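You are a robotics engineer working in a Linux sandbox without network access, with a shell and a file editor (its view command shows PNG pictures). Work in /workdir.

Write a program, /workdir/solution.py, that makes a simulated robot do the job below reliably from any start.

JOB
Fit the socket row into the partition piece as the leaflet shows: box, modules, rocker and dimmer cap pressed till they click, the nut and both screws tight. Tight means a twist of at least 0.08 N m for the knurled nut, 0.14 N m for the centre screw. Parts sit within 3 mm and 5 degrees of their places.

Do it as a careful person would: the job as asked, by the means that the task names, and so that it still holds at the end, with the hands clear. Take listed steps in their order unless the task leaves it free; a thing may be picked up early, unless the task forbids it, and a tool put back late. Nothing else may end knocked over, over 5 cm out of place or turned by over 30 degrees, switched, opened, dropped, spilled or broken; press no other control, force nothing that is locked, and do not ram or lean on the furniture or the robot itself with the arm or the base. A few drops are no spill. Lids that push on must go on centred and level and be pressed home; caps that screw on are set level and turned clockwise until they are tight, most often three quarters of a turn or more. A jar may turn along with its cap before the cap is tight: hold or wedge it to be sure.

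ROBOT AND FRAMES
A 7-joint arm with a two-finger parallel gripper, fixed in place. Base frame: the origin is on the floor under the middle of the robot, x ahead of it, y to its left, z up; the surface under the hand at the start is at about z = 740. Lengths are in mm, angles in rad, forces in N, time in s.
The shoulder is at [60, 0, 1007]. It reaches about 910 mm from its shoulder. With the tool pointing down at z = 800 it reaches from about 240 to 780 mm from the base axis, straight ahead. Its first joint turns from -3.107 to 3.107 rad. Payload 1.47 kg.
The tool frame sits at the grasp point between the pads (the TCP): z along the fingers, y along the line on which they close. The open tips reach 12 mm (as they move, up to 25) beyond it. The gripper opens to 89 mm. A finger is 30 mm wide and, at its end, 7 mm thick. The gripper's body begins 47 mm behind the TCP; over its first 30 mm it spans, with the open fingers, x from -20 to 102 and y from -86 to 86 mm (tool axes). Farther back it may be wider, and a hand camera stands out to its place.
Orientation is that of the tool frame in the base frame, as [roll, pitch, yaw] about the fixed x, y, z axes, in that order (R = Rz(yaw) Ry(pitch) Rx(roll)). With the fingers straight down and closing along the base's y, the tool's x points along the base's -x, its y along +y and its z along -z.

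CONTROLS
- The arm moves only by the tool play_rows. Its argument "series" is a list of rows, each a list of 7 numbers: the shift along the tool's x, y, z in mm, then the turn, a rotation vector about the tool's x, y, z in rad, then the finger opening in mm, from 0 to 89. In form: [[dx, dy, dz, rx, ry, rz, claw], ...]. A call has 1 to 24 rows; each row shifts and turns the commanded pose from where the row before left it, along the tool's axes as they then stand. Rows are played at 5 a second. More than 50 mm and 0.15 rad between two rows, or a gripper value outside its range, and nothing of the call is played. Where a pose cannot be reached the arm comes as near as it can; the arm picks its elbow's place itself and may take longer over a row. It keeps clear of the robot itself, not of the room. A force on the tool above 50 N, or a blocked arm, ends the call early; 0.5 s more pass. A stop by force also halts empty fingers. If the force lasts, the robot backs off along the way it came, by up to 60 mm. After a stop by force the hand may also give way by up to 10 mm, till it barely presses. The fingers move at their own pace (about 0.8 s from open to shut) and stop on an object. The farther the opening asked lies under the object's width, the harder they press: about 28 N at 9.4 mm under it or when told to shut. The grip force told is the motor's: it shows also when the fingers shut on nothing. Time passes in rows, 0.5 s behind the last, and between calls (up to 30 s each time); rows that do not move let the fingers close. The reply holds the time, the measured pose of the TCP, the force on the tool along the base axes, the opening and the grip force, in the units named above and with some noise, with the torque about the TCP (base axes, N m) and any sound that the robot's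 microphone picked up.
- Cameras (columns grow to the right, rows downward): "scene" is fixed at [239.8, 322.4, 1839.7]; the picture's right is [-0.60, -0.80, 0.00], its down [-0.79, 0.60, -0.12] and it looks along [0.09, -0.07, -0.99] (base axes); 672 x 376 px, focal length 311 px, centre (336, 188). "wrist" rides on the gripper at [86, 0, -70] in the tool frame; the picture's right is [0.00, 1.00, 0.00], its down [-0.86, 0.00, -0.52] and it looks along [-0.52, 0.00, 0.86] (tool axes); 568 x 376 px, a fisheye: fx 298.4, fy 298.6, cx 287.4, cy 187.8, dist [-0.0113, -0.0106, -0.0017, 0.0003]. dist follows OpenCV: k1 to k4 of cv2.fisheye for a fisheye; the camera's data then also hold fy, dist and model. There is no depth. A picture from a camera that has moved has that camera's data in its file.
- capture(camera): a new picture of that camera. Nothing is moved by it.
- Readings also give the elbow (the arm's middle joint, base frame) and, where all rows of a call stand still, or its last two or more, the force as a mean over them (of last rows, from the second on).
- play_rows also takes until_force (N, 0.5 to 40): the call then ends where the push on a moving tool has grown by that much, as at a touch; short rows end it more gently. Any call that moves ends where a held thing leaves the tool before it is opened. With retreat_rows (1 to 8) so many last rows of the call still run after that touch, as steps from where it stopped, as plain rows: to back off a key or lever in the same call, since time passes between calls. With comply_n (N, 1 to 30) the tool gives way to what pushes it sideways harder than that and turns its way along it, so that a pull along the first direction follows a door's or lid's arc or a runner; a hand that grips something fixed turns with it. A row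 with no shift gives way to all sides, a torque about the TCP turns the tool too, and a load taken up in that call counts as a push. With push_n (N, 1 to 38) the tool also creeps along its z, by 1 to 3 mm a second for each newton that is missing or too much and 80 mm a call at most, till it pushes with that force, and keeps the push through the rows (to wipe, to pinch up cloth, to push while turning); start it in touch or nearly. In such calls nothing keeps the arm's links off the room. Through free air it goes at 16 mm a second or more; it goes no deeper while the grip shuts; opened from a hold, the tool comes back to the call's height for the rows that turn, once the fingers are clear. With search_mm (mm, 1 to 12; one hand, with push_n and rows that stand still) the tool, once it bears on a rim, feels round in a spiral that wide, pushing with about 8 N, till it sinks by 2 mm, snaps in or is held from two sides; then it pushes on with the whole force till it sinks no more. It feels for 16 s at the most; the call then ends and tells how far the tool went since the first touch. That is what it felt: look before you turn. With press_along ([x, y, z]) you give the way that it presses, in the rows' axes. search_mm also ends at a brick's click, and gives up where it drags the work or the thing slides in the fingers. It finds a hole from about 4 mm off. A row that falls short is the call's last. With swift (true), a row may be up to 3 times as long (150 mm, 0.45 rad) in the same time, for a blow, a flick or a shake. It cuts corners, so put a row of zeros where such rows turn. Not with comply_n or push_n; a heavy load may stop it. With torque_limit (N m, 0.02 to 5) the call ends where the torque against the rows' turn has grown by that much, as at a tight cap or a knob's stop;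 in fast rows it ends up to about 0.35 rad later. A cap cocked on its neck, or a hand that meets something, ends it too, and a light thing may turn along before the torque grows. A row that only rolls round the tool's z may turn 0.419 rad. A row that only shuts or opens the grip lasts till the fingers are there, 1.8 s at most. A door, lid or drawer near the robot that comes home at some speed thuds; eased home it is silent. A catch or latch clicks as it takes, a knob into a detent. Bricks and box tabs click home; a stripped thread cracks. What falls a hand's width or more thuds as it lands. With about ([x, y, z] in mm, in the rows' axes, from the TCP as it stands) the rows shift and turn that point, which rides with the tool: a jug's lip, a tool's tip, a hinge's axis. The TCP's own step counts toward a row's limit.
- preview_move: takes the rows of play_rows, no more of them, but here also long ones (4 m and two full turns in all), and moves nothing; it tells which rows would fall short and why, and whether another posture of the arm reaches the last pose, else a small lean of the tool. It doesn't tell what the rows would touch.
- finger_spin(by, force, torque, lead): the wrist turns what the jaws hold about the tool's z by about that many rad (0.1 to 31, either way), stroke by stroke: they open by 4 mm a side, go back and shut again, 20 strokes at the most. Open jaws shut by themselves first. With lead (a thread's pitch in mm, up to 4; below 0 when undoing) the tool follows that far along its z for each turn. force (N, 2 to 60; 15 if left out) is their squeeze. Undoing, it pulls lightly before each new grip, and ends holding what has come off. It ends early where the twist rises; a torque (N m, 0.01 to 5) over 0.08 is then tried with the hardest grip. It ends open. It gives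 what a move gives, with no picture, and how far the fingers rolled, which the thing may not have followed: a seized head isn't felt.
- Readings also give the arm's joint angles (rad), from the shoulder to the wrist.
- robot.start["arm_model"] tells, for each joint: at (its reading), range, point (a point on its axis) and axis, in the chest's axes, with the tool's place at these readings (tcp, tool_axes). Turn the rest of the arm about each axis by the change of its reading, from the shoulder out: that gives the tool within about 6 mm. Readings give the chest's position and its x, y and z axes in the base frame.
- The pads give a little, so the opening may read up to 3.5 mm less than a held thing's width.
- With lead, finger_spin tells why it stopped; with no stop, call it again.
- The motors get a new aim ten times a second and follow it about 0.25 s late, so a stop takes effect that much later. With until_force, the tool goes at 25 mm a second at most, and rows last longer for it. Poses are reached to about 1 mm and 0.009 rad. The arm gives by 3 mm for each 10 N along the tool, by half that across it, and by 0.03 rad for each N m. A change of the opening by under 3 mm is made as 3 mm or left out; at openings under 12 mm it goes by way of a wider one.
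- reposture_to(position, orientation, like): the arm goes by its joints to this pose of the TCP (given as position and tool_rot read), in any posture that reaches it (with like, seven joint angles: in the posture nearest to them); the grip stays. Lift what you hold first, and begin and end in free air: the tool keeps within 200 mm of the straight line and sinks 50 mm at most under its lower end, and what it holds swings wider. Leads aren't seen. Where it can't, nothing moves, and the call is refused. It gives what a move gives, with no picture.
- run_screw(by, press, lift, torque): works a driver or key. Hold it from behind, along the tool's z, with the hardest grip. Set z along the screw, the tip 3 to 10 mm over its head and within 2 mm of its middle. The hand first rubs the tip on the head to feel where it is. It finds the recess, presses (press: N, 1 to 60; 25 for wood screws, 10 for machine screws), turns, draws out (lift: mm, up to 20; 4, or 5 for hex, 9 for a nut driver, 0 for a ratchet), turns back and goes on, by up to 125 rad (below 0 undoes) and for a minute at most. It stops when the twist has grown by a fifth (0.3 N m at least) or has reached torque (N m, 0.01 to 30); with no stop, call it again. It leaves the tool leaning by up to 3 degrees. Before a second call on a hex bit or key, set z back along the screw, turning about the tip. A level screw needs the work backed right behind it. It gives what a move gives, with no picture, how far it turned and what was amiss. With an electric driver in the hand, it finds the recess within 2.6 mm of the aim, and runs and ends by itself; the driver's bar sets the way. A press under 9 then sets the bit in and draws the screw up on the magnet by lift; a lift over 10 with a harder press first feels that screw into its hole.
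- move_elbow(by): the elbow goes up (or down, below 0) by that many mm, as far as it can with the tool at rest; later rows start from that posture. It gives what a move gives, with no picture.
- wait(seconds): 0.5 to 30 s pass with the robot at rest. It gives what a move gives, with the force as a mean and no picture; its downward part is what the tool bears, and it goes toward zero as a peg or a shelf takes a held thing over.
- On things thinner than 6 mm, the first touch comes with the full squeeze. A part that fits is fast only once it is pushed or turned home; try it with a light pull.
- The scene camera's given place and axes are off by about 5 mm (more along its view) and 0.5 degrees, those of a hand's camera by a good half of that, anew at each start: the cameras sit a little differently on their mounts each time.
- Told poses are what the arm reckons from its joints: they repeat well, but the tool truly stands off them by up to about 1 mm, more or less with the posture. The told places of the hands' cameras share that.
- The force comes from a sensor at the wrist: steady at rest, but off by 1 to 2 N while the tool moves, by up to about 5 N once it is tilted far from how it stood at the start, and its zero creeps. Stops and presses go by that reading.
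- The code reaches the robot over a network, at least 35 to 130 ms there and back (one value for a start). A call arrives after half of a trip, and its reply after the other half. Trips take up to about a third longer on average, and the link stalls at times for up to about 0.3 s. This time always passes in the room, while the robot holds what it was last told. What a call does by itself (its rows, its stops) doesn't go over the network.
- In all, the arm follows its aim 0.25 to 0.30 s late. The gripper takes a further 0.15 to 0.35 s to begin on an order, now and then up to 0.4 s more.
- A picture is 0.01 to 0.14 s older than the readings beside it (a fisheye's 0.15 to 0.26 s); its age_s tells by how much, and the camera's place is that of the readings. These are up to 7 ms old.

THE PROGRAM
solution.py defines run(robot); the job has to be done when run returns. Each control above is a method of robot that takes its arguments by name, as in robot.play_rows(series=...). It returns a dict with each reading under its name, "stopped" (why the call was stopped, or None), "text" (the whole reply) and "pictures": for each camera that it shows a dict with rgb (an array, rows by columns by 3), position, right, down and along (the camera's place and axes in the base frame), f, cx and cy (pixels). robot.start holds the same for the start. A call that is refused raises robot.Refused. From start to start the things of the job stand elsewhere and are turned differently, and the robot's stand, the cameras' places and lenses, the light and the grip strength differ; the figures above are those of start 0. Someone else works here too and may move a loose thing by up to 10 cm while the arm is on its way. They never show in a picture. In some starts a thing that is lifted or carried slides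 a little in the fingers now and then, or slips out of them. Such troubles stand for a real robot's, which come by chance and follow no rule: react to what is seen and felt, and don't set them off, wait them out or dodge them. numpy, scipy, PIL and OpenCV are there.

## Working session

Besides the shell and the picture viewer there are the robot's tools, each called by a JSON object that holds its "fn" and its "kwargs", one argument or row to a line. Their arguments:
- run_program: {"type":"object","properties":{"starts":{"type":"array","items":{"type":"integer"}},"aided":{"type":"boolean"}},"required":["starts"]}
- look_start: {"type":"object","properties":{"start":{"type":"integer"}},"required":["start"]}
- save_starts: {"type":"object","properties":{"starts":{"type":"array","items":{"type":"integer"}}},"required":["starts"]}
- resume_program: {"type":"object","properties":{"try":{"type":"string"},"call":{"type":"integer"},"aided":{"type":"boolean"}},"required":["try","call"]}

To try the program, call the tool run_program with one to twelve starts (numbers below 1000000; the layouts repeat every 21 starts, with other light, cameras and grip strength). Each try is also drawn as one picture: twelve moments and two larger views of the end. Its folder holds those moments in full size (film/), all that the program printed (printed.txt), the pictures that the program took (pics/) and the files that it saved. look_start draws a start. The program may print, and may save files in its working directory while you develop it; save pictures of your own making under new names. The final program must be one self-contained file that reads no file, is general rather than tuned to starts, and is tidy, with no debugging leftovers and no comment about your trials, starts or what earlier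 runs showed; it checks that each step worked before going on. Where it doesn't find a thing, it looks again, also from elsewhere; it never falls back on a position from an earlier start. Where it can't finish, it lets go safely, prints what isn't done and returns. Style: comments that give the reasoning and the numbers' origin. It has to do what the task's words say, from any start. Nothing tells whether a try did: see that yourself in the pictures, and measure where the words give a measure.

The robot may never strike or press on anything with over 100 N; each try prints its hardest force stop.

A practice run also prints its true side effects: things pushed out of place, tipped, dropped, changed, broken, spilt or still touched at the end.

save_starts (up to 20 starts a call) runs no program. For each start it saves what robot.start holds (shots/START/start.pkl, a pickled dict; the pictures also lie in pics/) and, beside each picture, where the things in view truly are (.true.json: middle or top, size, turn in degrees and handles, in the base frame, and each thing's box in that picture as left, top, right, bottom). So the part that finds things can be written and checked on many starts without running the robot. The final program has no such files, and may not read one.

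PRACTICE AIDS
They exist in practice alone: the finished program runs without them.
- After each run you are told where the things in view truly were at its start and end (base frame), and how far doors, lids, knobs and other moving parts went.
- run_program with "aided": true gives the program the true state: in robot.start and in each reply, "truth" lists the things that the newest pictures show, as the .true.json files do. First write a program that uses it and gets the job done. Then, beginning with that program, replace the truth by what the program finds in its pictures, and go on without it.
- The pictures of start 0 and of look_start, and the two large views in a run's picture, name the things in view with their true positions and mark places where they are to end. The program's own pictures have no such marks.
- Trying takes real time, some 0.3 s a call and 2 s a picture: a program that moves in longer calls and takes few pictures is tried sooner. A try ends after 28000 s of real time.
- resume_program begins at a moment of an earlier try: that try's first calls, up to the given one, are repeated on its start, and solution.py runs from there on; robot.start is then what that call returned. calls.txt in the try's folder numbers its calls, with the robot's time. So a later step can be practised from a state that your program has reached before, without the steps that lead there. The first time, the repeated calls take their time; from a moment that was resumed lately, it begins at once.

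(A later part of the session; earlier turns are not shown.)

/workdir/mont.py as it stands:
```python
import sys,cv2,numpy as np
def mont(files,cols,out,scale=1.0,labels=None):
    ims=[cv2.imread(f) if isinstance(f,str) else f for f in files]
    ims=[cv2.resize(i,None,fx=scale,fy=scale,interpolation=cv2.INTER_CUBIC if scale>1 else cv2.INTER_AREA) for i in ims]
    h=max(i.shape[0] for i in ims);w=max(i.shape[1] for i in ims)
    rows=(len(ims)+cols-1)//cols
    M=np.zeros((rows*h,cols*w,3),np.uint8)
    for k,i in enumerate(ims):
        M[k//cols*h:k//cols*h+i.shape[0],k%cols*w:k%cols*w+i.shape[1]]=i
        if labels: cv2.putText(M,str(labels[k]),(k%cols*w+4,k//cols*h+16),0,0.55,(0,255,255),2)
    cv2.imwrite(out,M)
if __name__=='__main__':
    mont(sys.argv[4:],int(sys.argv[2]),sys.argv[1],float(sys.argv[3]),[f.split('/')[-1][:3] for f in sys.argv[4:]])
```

View /workdir/v/a.png

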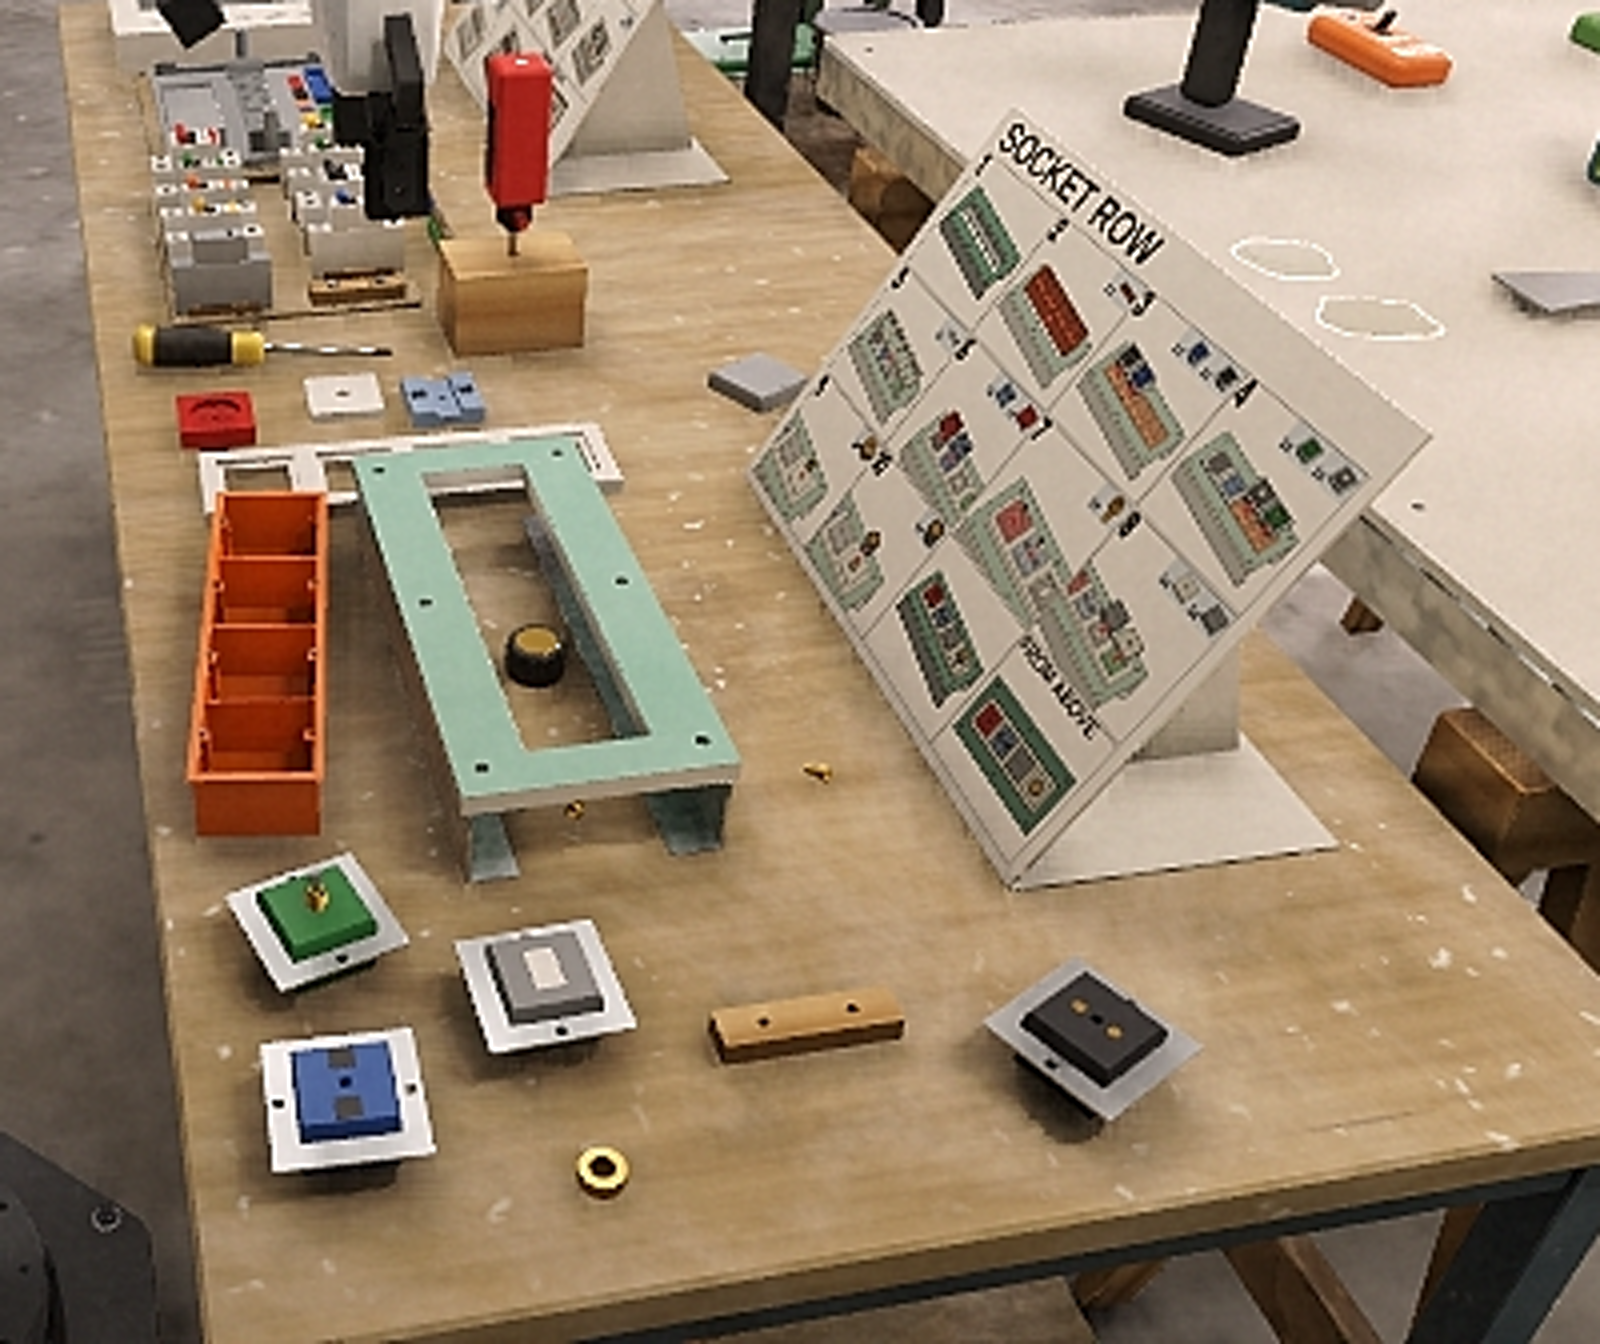

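```bash
cd /workdir; mkdir -p dev; cat > dev/base.py <<'E'
import numpy as np, cv2, pickle
from scipy.spatial.transform import Rotation as Rot

def rpy(R): return Rot.from_matrix(R).as_euler('xyz')
def mat(e): return Rot.from_euler('xyz',e).as_matrix()
def rotv(v): return Rot.from_rotvec(v).as_matrix()
def down(yaw):
    "tool pointing down; yaw 0 = start orientation (camera on the robot's side)"
    return rotv([0,0,yaw])@np.diag([-1.,1.,-1.])
class Arm:
    def __init__(s,robot):
        s.r=robot; s.last=robot.start; s.claw=robot.start['width']; s.n=0
    @property
    def p(s): return np.array(s.last['position'],float)
    @property
    def R(s): return mat(s.last['tool_rot'])
    def rows(s,p,R,claw,step=45,turn=0.14):
        p0,R0=s.p,s.R
        d=np.array(p,float)-p0; w=Rot.from_matrix(R0.T@R).as_rotvec()
        n=int(max(1,np.ceil(np.linalg.norm(d)/step),np.ceil(np.linalg.norm(w)/turn)))
        out=[]
        for i in range(n):
            Ri=R0@rotv(w*i/n)
            out.append([*map(float,Ri.T@d/n),*map(float,w/n),float(claw)])
        return out
    def go(s,p,R=None,claw=None,step=45,turn=0.14,**kw):
        if R is None: R=s.R
        if claw is not None: s.claw=claw
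        for k in range(5):
            rows=s.rows(p,R,s.claw,step,turn)
            s.last=s.r.play_rows(series=rows[:24],**kw)
            if len(rows)<=24 or s.last['stopped']: break
        return s.last
    def snap(s,cam='wrist'):
        r=s.r.capture(camera=cam); return r
E
cat dev/base.py > solution.py; cat >> solution.py <<'E'
def run(robot):
    a=Arm(robot)
    print(robot.start.get('truth'))
    c=np.array([822,21,873.]); yaw=np.radians(-4)
    f=np.array([np.cos(yaw),np.sin(yaw),0]); l=np.array([-f[1],f[0],0])
    a.go([450,0,1050],down(0))
    print(a.last['text'], list(a.last.keys()))
    def look(target,dist,pitch):
        # camera looks along f, pitched down by pitch
        al=f*np.cos(pitch)-np.array([0,0,1])*np.sin(pitch)
        R=down(yaw)@rotv([0,-(np.radians(58.85)-pitch),0])
        cam=target-al*dist
        p=cam-R@np.array([86,0,-70])
        a.go(p,R); print(p,a.last['text'])
        r=a.snap(); print(r['text']); print(r.get('truth'))
    look(c,330,np.radians(38))
    for dz,df in((65,25),(-45,-45)):
        for dl in (140,47,-47,-140):
            look(c+l*dl+f*df+np.array([0,0,dz]),185,np.radians(38))
E
```

```text
(no output)
```

{"fn": "run_program", "kwargs": {
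  "starts": [6],
  "aided": true
}}

```text
start 6: the program ran to its end; ended at 15 s after 19 calls; force stops 0; side effects: none; picture: runs/003_start6/film.png
truly, at the start (base frame, mm): four-way frame middle [453.0, 260.0, 746.0], turned -2.0 degrees; socket cover middle [327.0, 377.0, 747.0], turned -55.0 degrees; data cover middle [726.0, 338.0, 747.0], turned 28.0 degrees; dimmer cover middle [616.0, 375.0, 744.0], turned 160.0 degrees; cavity box middle [337.0, 44.0, 765.0], turned -93.0 degrees; power module middle [460.0, -221.0, 759.0], turned -176.0 degrees; data module middle [340.0, -322.0, 759.0], turned 179.0 degrees; switch module middle [445.0, -323.0, 759.0], turned -95.0 degrees; dimmer module middle [306.0, -187.0, 770.0], turned -18.0 degrees; switch rocker middle [492.0, 120.0, 747.0], turned -13.0 degrees; knurled nut middle [383.0, -132.0, 744.0], turned 20.0 degrees; dimmer cap middle [619.0, -23.0, 751.0], turned -52.0 degrees; socket row leaflet middle [822.0, 21.0, 873.0], turned -94.0 degrees
truly, at the end (base frame, mm): four-way frame middle [453.0, 260.0, 746.0], turned -2.0 degrees; socket cover middle [327.0, 377.0, 747.0], turned -55.0 degrees; data cover middle [726.0, 338.0, 747.0], turned 28.0 degrees; dimmer cover middle [616.0, 375.0, 744.0], turned 160.0 degrees; cavity box middle [337.0, 44.0, 765.0], turned -93.0 degrees; power module middle [460.0, -221.0, 759.0], turned -176.0 degrees; data module middle [340.0, -322.0, 759.0], turned 179.0 degrees; switch module middle [445.0, -323.0, 759.0], turned -95.0 degrees; dimmer module middle [306.0, -187.0, 770.0], turned -18.0 degrees; switch rocker middle [492.0, 120.0, 747.0], turned -13.0 degrees; knurled nut middle [383.0, -132.0, 744.0], turned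 20.0 degrees; dimmer cap middle [619.0, -23.0, 751.0], turned -52.0 degrees; centre screw middle [632.0, 84.0, 744.0], turned 157.0 degrees; socket row leaflet middle [822.0, 21.0, 873.0], turned -94.0 degrees
 'foot_top_z': [740.0, 1005.0]}]
[ 726.94328595 -112.69485276  907.09063776] time_s: 14.8
position: [727.3, -113.2, 907.8]
tool_rot: [3.141, 0.363, 3.073]
contact_force: [-0.2, -0.2, -0.1]
moment: [0.03, -0.03, 0.01]
width: 88.8
grasp_force: 0.1
joint angles: [-2.424, -1.428, 1.421, 1.541, 1.684, 1.463, 2.37]
elbow: [312.0, 150.9, 1056.1]
joints allow a turn about the tool's z of: [0.524, -5.411]
chest position: [0.0, 0.0, 1007.0]
chest axes: [[1.0, 0.0, 0.0], [0.0, 1.0, 0.0], [0.0, 0.0, 1.0]]
taken
[{'name': 'four-way frame', 'centre': [453.0, 260.0, 746.0], 'size': [294.0, 81.0, 12.0], 'yaw': -2.0, 'tilt': 0, 'foot_top_z': [740.0, 752.0]}, {'name': 'socket cover', 'centre': [327.0, 377.0, 747.0], 'size': [55.0, 55.0, 15.0], 'yaw': -55.0, 'tilt': 0, 'foot_top_z': [740.0, 755.0]}, {'name': 'data cover', 'centre': [726.0, 338.0, 747.0], 'size': [55.0, 55.0, 14.0], 'yaw': 28.0, 'tilt': 0, 'foot_top_z': [740.0, 754.0]}, {'name': 'dimmer cover', 'centre': [616.0, 375.0, 744.0], 'size': [55.0, 55.0, 9.0], 'yaw': 160.0, 'tilt': 0, 'foot_top_z': [740.0, 749.0]}, {'name': 'cavity box', 'centre': [337.0, 44.0, 765.0], 'size': [286.0, 73.0, 50.0], 'yaw': -93.0, 'tilt': 0, 'foot_top_z': [740.0, 790.0]}, {'name': 'power module', 'centre': [460.0, -221.0, 759.0], 'size': [70.0, 70.0, 38.0], 'yaw': -176.0, 'tilt': 0, 'foot_top_z': [740.0, 778.0]}, {'name': 'data module', 'centre': [340.0, -322.0, 759.0], 'size': [70.0, 70.0, 38.0], 'yaw': 179.0, 'tilt': 0, 'foot_top_z': [740.0, 778.0]}, {'name': 'switch module', 'centre': [445.0, -323.0, 759.0], 'size': [70.0, 70.0, 38.0], 'yaw':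 -95.0, 'tilt': 0, 'foot_top_z': [740.0, 778.0]}, {'name': 'dimmer module', 'centre': [306.0, -187.0, 770.0], 'size': [70.0, 70.0, 60.0], 'yaw': -18.0, 'tilt': 0, 'foot_top_z': [740.0, 800.0]}, {'name': 'switch rocker', 'centre': [492.0, 120.0, 747.0], 'size': [55.0, 55.0, 14.0], 'yaw': -13.0, 'tilt': 0, 'foot_top_z': [740.0, 754.0]}, {'name': 'knurled nut', 'centre': [383.0, -132.0, 744.0], 'size': [21.0, 21.0, 9.0], 'yaw': 20.0, 'tilt': 0, 'foot_top_z': [740.0, 749.0]}, {'name': 'dimmer cap', 'centre': [619.0, -23.0, 751.0], 'size': [36.0, 36.0, 22.0], 'yaw': -52.0, 'tilt': 0, 'foot_top_z': [740.0, 762.0]}, {'name': 'centre screw', 'centre': [632.0, 84.0, 744.0], 'size': [9.0, 9.0, 15.0], 'yaw': 157.0, 'tilt': 76, 'foot_top_z': [737.0, 750.0]}, {'name': 'socket row leaflet', 'centre': [822.0, 21.0, 873.0], 'size': [420.0, 193.0, 265.0], 'yaw': -94.0, 'tilt': 0, 'foot_top_z': [740.0, 1005.0]}]
```

```bash
cd /workdir; ls runs/003_start6 runs/003_start6/pics; cat runs/003_start6/calls.txt | head -8; cut -c1-200 runs/003_start6/printed.txt | sed -n 1,32p; python3 mont.py v/a.png 3 1.2 runs/003_start6/pics/0{0[1-9],1*}_wrist.png
```

```text
runs/003_start6:
calls.txt
film
film.png
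pics
printed.txt
solution.py

runs/003_start6/pics:
000_scene.json
000_scene.png
000_wrist.json
000_wrist.png
003_wrist.json
003_wrist.png
005_wrist.json
005_wrist.png
008_wrist.json
008_wrist.png
010_wrist.json
010_wrist.png
012_wrist.json
012_wrist.png
014_wrist.json
014_wrist.png
017_wrist.json
017_wrist.png
019_wrist.json
019_wrist.png
021_wrist.json
021_wrist.png
1 1.2 s play_rows
2 2.8 s play_rows
3 2.9 s capture
4 4.9 s play_rows
5 5.0 s capture
6 6.2 s play_rows
7 6.2 s capture
8 7.4 s play_rows
[{'name': 'four-way frame', 'centre': [453.0, 260.0, 746.0], 'size': [294.0, 81.0, 12.0], 'yaw': -2.0, 'tilt': 0, 'foot_top_z': [740.0, 752.0]}, {'name': 'socket cover', 'centre': [327.0, 377.0, 747.0
time_s: 1.2
position: [449.7, 0.5, 1049.8]
tool_rot: [-3.138, 0.003, 3.142]
contact_force: [0.1, 0.2, -0.2]
moment: [-0.03, 0.02, 0.0]
width: 88.8
grasp_force: 0.1
joint angles: [-0.639, -0.367, 0.541, 2.112, 0.187, 1.347, 2.972]
elbow: [26.0, 59.0, 1297.0]
joints allow a turn about the tool's z of: [1.047, -6.283]
chest position: [0.0, 0.0, 1007.0]
chest axes: [[1.0, 0.0, 0.0], [0.0, 1.0, 0.0], [0.0, 0.0, 1.0]] ['stopped', 'text', 'time_s', 'position', 'tool_rot', 'contact_force', 'moment', 'width', 'grasp_force', 'joint angles', 'elbow', "joint
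[ 667.61635068   31.79555641 1041.36155168] time_s: 2.8
position: [667.7, 31.8, 1042.2]
tool_rot: [3.136, 0.352, 3.069]
contact_force: [0.0, -0.2, -0.3]
moment: [0.02, -0.01, 0.01]
width: 88.8
grasp_force: 0.0
joint angles: [-1.995, -0.489, 1.82, 1.7, 0.571, 0.997, 2.916]
elbow: [168.1, 115.1, 1260.0]
joints allow a turn about the tool's z of: [0.349, -6.283]
chest position: [0.0, 0.0, 1007.0]
chest axes: [[1.0, -0.0001, 0.0], [0.0001, 1.0, 0.0], [0.0, 0.0, 1.0]]
taken
[{'name': 'four-way frame', 'centre': [453.0, 260.0, 746.0], 'size': [294.0, 81.0, 12.0], 'yaw': -2.0, 'tilt': 0, 'foot_top_z': [740.0, 752.0]}, {'name': 'socket cover', 'centre': [327.0, 377.0, 747.0
[ 816.30458211  161.74012815 1017.09063776] time_s: 4.9
position: [796.2, 144.1, 1019.3]
tool_rot: [3.138, 0.37, 3.072]
contact_force: [-0.2, 0.0, 0.1]
moment: [-0.01, -0.02, -0.01]
```

View /workdir/v/a.png

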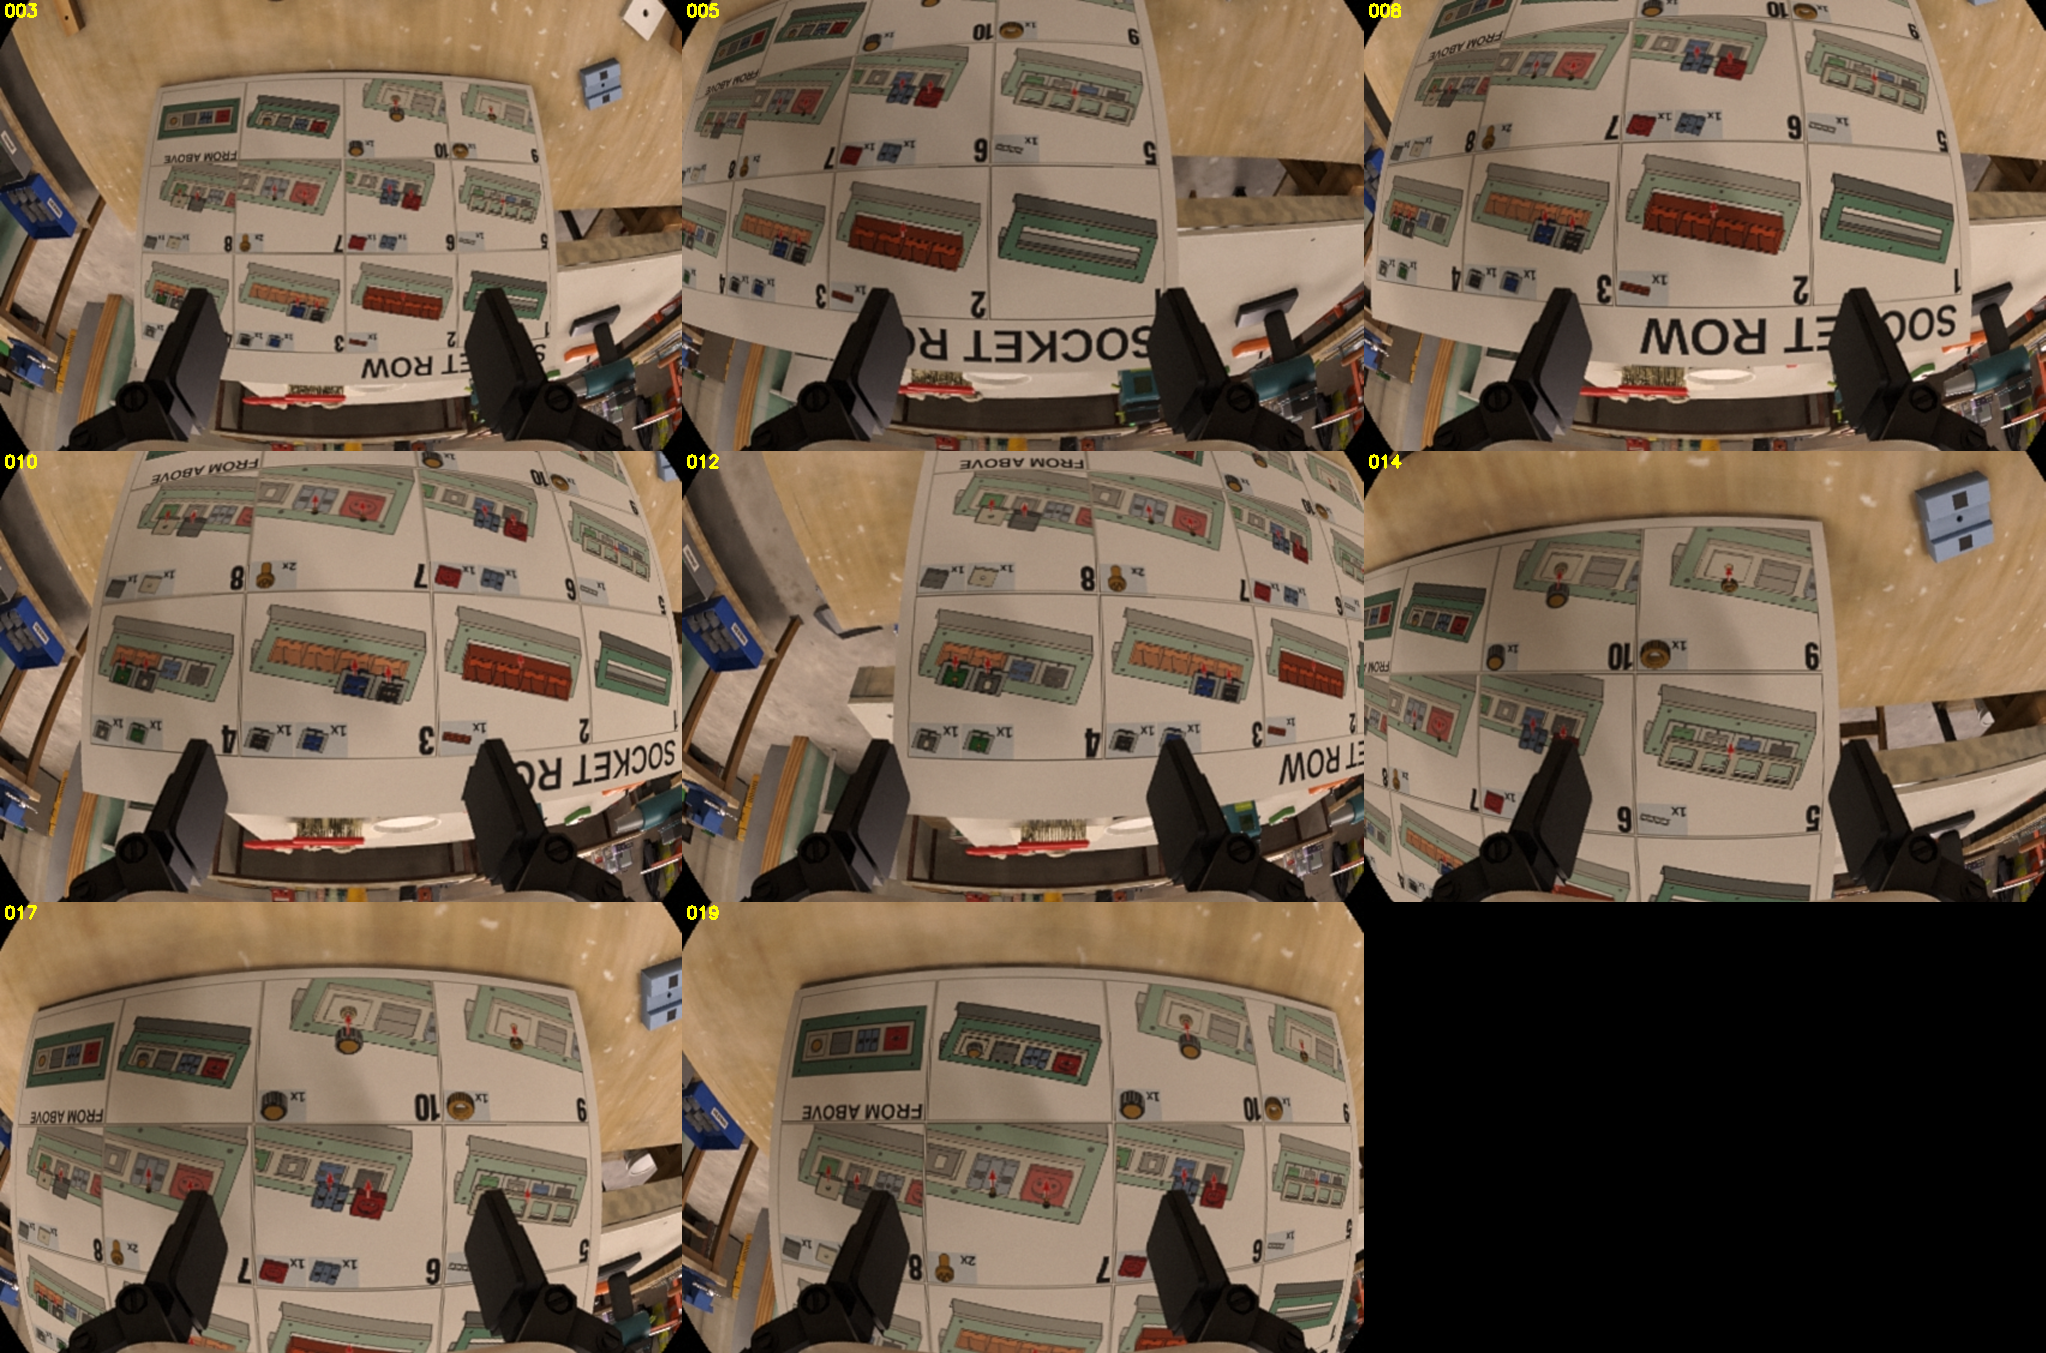

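```bash
cd /workdir; python3 -c "
import cv2
from mont import *
P='runs/003_start6/pics/%03d_wrist.png'
def c(n,x0,y0,x1,y1):
    return cv2.rotate(cv2.resize(cv2.imread(P%n)[y0:y1,x0:x1],None,fx=4,fy=4,interpolation=cv2.INTER_CUBIC),cv2.ROTATE_180)
mont([c(10,130,115,380,265),c(12,180,115,430,265),c(19,200,170,450,320),c(21,170,50,420,200),c(14,200,170,450,320),c(12,190,0,440,125)],2,'v/a.png')
"
```

```text
(no output)
```

View /workdir/v/a.png

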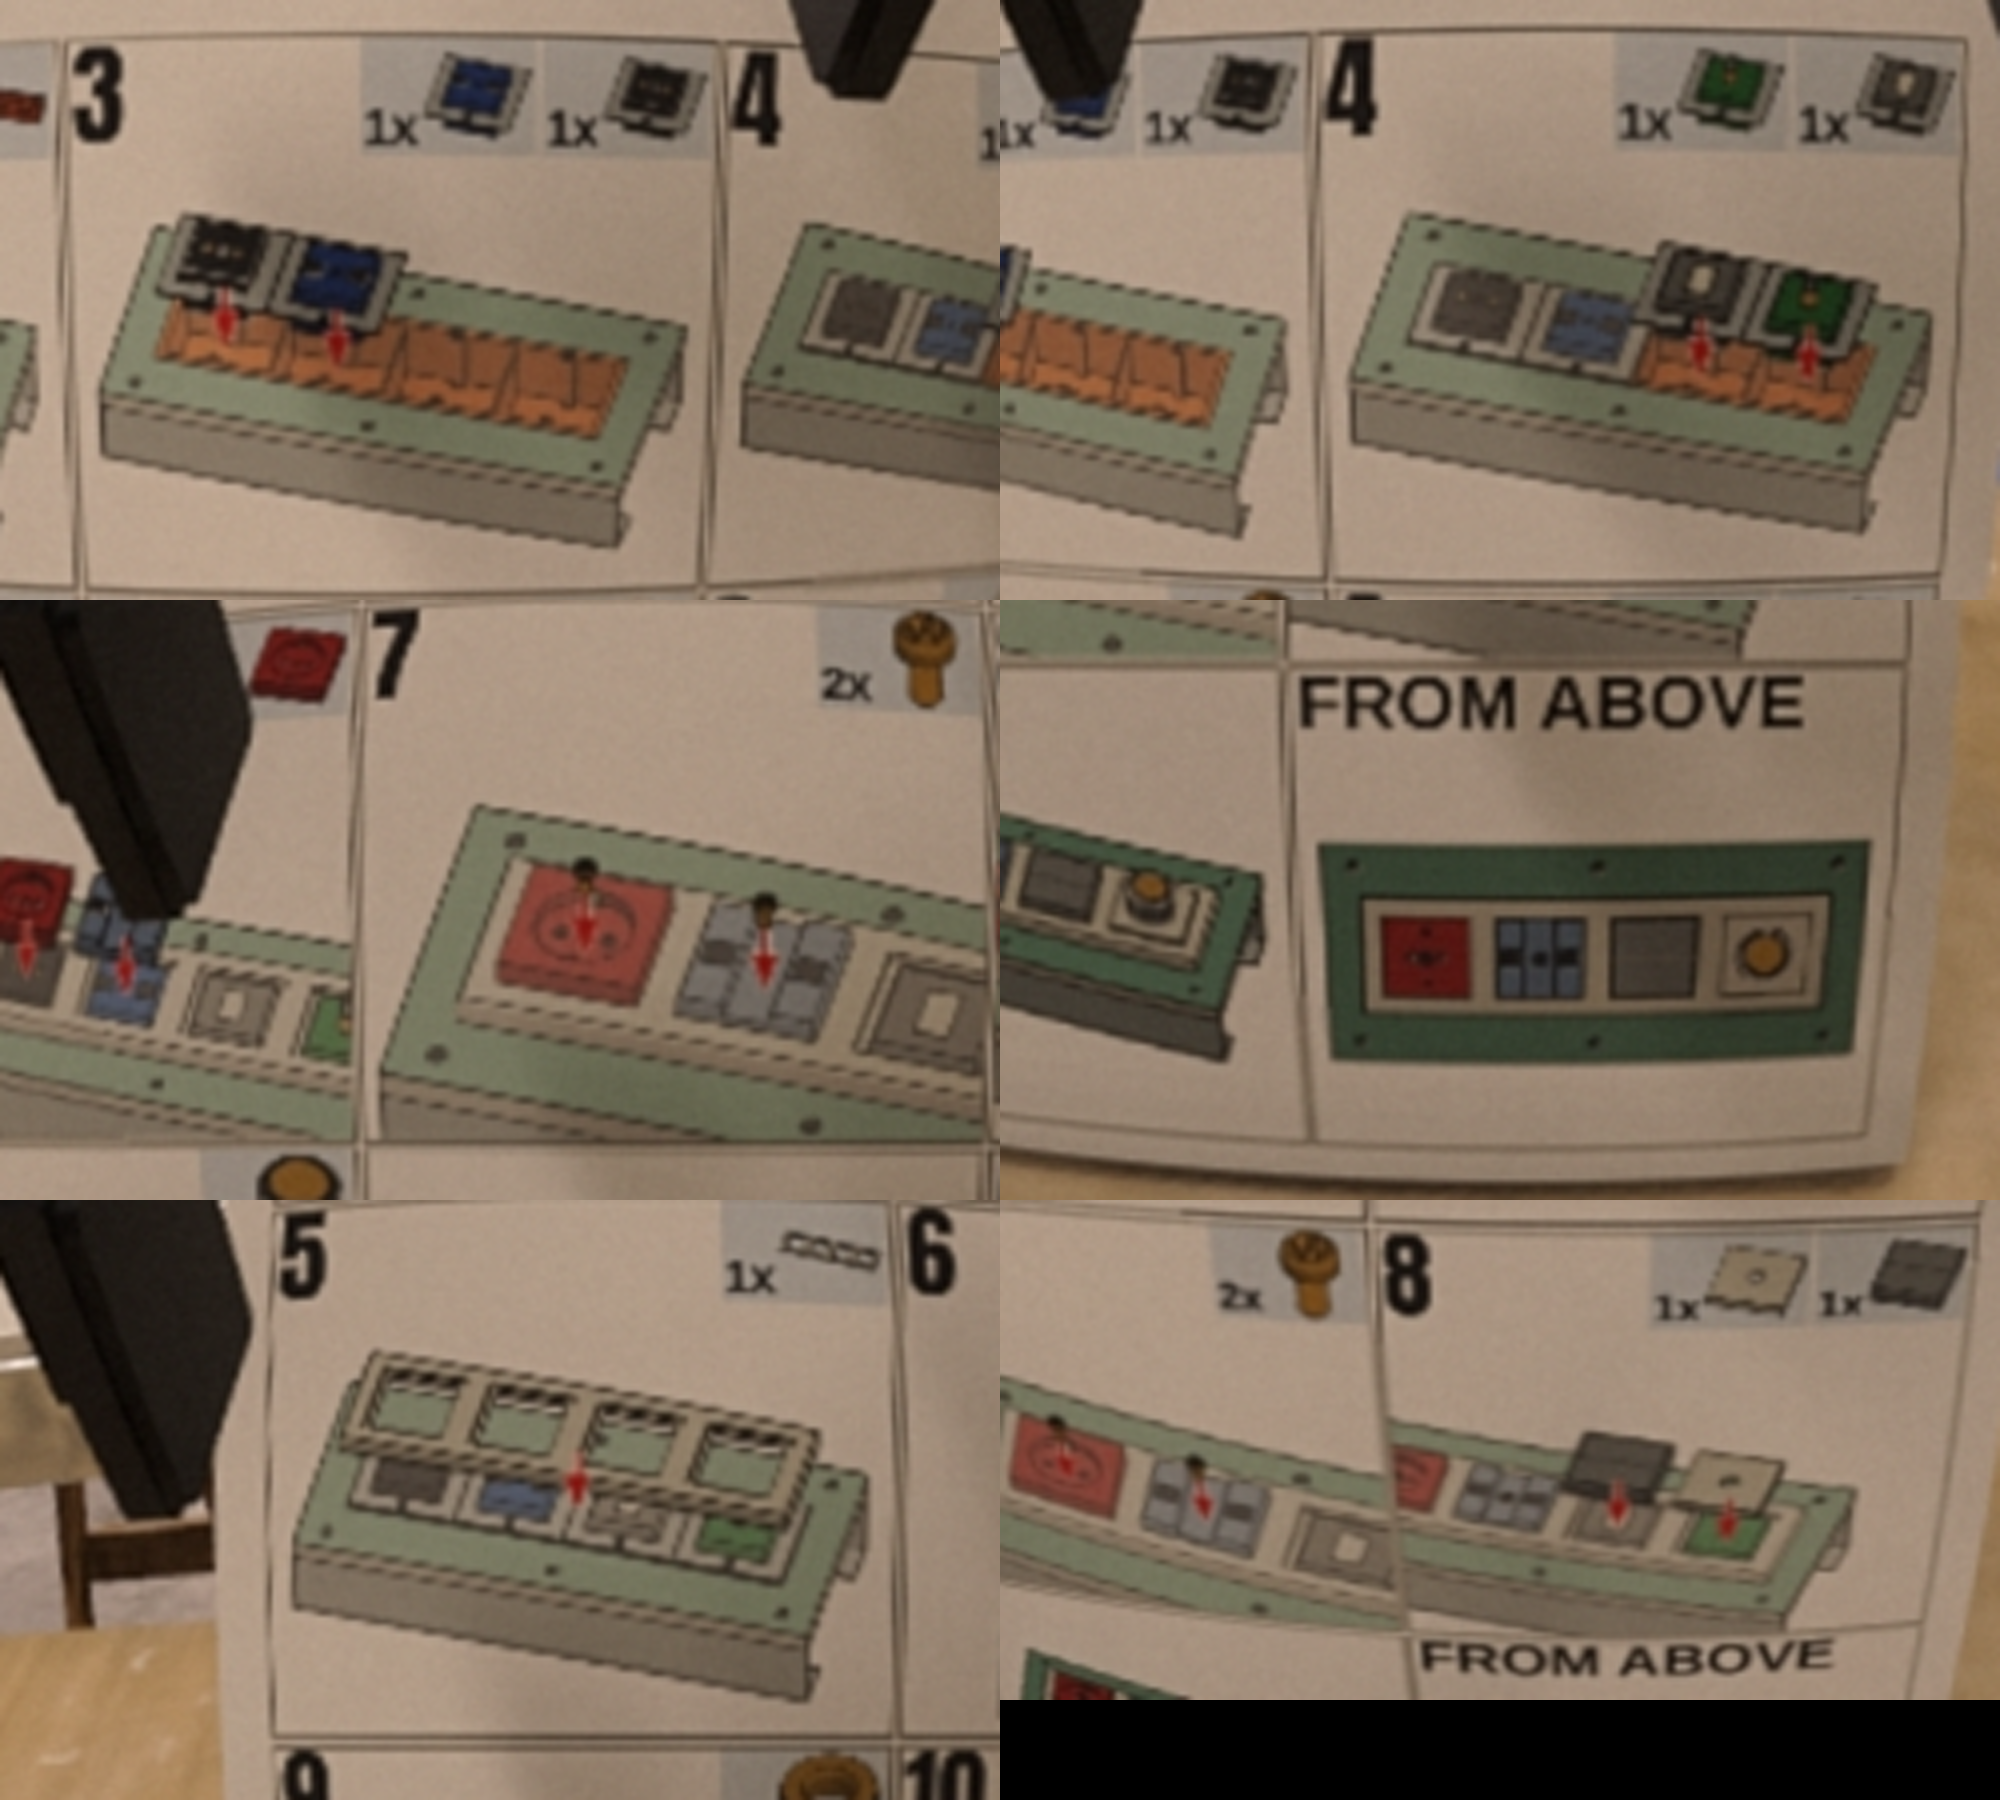

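```bash
cd /workdir; cat >> dev/base.py <<'E'
CAM=np.array([86.,0,-70])
def look_pose(target,dist,yaw,pitch):
    "camera looks at target, heading yaw, pitch below the horizontal"
    f=np.array([np.cos(yaw),np.sin(yaw),0])
    al=f*np.cos(pitch)-np.array([0,0,1])*np.sin(pitch)
    R=down(yaw)@rotv([0,-(np.radians(58.85)-pitch),0])
    return np.array(target,float)-al*dist-R@CAM,R
E
cat dev/base.py > solution.py; cat >> solution.py <<'E'
def run(robot):
    a=Arm(robot)
    T={t['name']:t for t in robot.start['truth']}
    a.go([450,0,1000],down(0))
    items=['switch module','data module','power module','dimmer module','knurled nut','cavity box','dimmer cap','switch rocker','four-way frame','socket cover','dimmer cover','data cover']
    P=[(n,np.array(T[n]['centre'])) for n in items]
    P.insert(7,('screw',np.array([632,84,744.])))
    for n,c in P:
        for dist,pitch in ((175,85),(175,50)):
            p,R=look_pose(c,dist,0,np.radians(pitch))
            p[2]=max(p[2],842)
            a.go(p,R); r=a.snap(); a.n+=1
            print(n,pitch,p.round(),r['position'])
E
```

```text
(no output)
```

{"fn": "run_program", "kwargs": {
  "starts": [6],
  "aided": true
}}

```text
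start 6: the program crashed; ended at 4 s after 3 calls; force stops 0; side effects: none; picture: runs/004_start6/film.png
truly, at the start (base frame, mm): four-way frame middle [453.0, 260.0, 746.0], turned -2.0 degrees; socket cover middle [327.0, 377.0, 747.0], turned -55.0 degrees; data cover middle [726.0, 338.0, 747.0], turned 28.0 degrees; dimmer cover middle [616.0, 375.0, 744.0], turned 160.0 degrees; cavity box middle [337.0, 44.0, 765.0], turned -93.0 degrees; power module middle [460.0, -221.0, 759.0], turned -176.0 degrees; data module middle [340.0, -322.0, 759.0], turned 179.0 degrees; switch module middle [445.0, -323.0, 759.0], turned -95.0 degrees; dimmer module middle [306.0, -187.0, 770.0], turned -18.0 degrees; switch rocker middle [492.0, 120.0, 747.0], turned -13.0 degrees; knurled nut middle [383.0, -132.0, 744.0], turned 20.0 degrees; dimmer cap middle [619.0, -23.0, 751.0], turned -52.0 degrees; socket row leaflet middle [822.0, 21.0, 873.0], turned -94.0 degrees
truly, at the end (base frame, mm): four-way frame middle [453.0, 260.0, 746.0], turned -2.0 degrees; socket cover middle [327.0, 377.0, 747.0], turned -55.0 degrees; data cover middle [726.0, 338.0, 747.0], turned 28.0 degrees; dimmer cover middle [616.0, 375.0, 744.0], turned 160.0 degrees; cavity box middle [337.0, 44.0, 765.0], turned -93.0 degrees; power module middle [460.0, -221.0, 759.0], turned -176.0 degrees; data module middle [340.0, -322.0, 759.0], turned 179.0 degrees; switch module middle [445.0, -323.0, 759.0], turned -95.0 degrees; dimmer module middle [306.0, -187.0, 770.0], turned -18.0 degrees; switch rocker middle [492.0, 120.0, 747.0], turned -13.0 degrees; knurled nut middle [383.0, -132.0, 744.0], turned 20.0 degrees; dimmer cap middle [619.0, -23.0, 751.0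], turned -52.0 degrees; centre screw middle [484.0, 18.0, 744.0], turned 135.0 degrees; centre screw middle [632.0, 84.0, 744.0], turned 157.0 degrees
Traceback (most recent call last):
  File "solution.py", line 55, in run
    print(n,pitch,p.round(),r['position'])
                            ~^^^^^^^^^^^^
KeyError: 'position'
```

```bash
cd /workdir; sed -i "s/print(n,pitch,p.round(),r\['position'\])/print(n,pitch,p.round(),a.p,list(r.keys()) if a.n==1 else '')/" solution.py
```

```text
(no output)
```

{"fn": "run_program", "kwargs": {
  "starts": [6],
  "aided": true
}}

```text
start 6: the program ran to its end; ended at 48 s after 53 calls; force stops 0; side effects: none; picture: runs/005_start6/film.png
truly, at the start (base frame, mm): four-way frame middle [453.0, 260.0, 746.0], turned -2.0 degrees; socket cover middle [327.0, 377.0, 747.0], turned -55.0 degrees; data cover middle [726.0, 338.0, 747.0], turned 28.0 degrees; dimmer cover middle [616.0, 375.0, 744.0], turned 160.0 degrees; cavity box middle [337.0, 44.0, 765.0], turned -93.0 degrees; power module middle [460.0, -221.0, 759.0], turned -176.0 degrees; data module middle [340.0, -322.0, 759.0], turned 179.0 degrees; switch module middle [445.0, -323.0, 759.0], turned -95.0 degrees; dimmer module middle [306.0, -187.0, 770.0], turned -18.0 degrees; switch rocker middle [492.0, 120.0, 747.0], turned -13.0 degrees; knurled nut middle [383.0, -132.0, 744.0], turned 20.0 degrees; dimmer cap middle [619.0, -23.0, 751.0], turned -52.0 degrees; socket row leaflet middle [822.0, 21.0, 873.0], turned -94.0 degrees
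truly, at the end (base frame, mm): four-way frame middle [453.0, 260.0, 746.0], turned -2.0 degrees; socket cover middle [327.0, 377.0, 747.0], turned -55.0 degrees; data cover middle [726.0, 338.0, 747.0], turned 28.0 degrees; dimmer cover middle [616.0, 375.0, 744.0], turned 160.0 degrees; cavity box middle [337.0, 44.0, 765.0], turned -93.0 degrees; power module middle [460.0, -221.0, 759.0], turned -176.0 degrees; data module middle [340.0, -322.0, 759.0], turned 179.0 degrees; switch module middle [445.0, -323.0, 759.0], turned -95.0 degrees; dimmer module middle [306.0, -187.0, 770.0], turned -18.0 degrees; switch rocker middle [492.0, 120.0, 747.0], turned -13.0 degrees; knurled nut middle [383.0, -132.0, 744.0], turned 20.0 degrees; dimmer cap middle [619.0, -23.0, 751.0], turned -52.0 degrees; cross screwdriver middle [400.0, 484.0, 755.0], turned -1.0 degrees; tool block middle [595.0, 480.0, 775.0], turned 0.0 degrees; electric cross screwdriver middle [595.0, 479.0, 899.0], turned 0.0 degrees; cover screw middle [462.0, 555.0, 755.0], turned -90.0 degrees
truly, parts that move: way bar (green end pushed in: it drives in; red: o slides from -5 (shut) to 5 (open) mm: 5 at the start, 5 to 5 on the way, 5 at the end; electric cross screwdriver shaft turns from 0 (shut) to 360 (open) degrees: -0 at the start, -0 to -0 on the way, -0 at the end
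switch module 85 [ 476. -323.  842.] [ 475.3 -322.   840. ] ['stopped', 'text', 'taken', 'truth', 'pictures']
switch module 50 [ 428. -323.  842.] [ 429.1 -323.4  843. ] 
data module 85 [ 371. -322.  842.] [ 370.4 -322.6  841.8] 
data module 50 [ 323. -322.  842.] [ 323.4 -321.3  841.1] 
power module 85 [ 491. -221.  842.] [ 491.  -222.   842.9] 
power module 50 [ 443. -221.  842.] [ 444.3 -219.7  842.5] 
dimmer module 85 [ 337. -187.  844.] [ 337.1 -186.4  843.2] 
dimmer module 50 [ 289. -187.  848.] [ 288.6 -187.   848.2] 
knurled nut 85 [ 414. -132.  842.] [ 414.4 -132.8  841.7] 
knurled nut 50 [ 366. -132.  842.] [ 366.9 -131.7  842.2] 
cavity box 85 [368.  44. 842.] [368.1  44.7 842.3] 
cavity box 50 [320.  44. 843.] [328.1  43.  842.8] 
dimmer cap 85 [650. -23. 842.] [650.1 -22.1 841.5] 
dimmer cap 50 [602. -23. 842.] [602.  -25.  842.1] 
screw 85 [663.  84. 842.] [661.1  80.2 841.9] 
screw 50 [615.  84. 842.] [615.8  84.9 842.3] 
switch rocker 85 [523. 120. 842.] [523.3 119.3 842.3] 
switch rocker 50 [475. 120. 842.] [474.6 119.8 842.2] 
four-way frame 85 [484. 260. 842.] [483.1 260.5 841.4] 
four-way frame 50 [436. 260. 842.] [436.4 259.4 841.9] 
socket cover 85 [358. 377. 842.] [376.4 346.8 839.8] 
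socket cover 50 [310. 377. 842.] [373.6 347.9 839.9] 
dimmer cover 85 [647. 375. 842.] [391.5 350.3 839.1] 
dimmer cover 50 [599. 375. 842.] [412.2 351.7 839.4] 
data cover 85 [757. 338. 842.] [433.5 351.7 839.2] 
data cover 50 [709. 338. 842.] [452.6 350.4 838.2]
```

```bash
cd /workdir; grep -A14 "socket cover 85" runs/005_start6/printed.txt | head -3; python3 -c "
import cv2,glob
from mont import *
F=sorted(glob.glob('runs/005_start6/pics/*_wrist.png'))[1:]
def c(f): return cv2.resize(cv2.imread(f)[88:288,187:387],None,fx=2.5,fy=2.5,interpolation=cv2.INTER_CUBIC)
mont([c(f) for f in F[:20]],4,'v/a.png',1,[f.split('/')[-1][:3] for f in F])
"
```

```text
socket cover 85 [358. 377. 842.] [376.4 346.8 839.8] 
socket cover 50 [310. 377. 842.] [373.6 347.9 839.9] 
dimmer cover 85 [647. 375. 842.] [391.5 350.3 839.1] 
```

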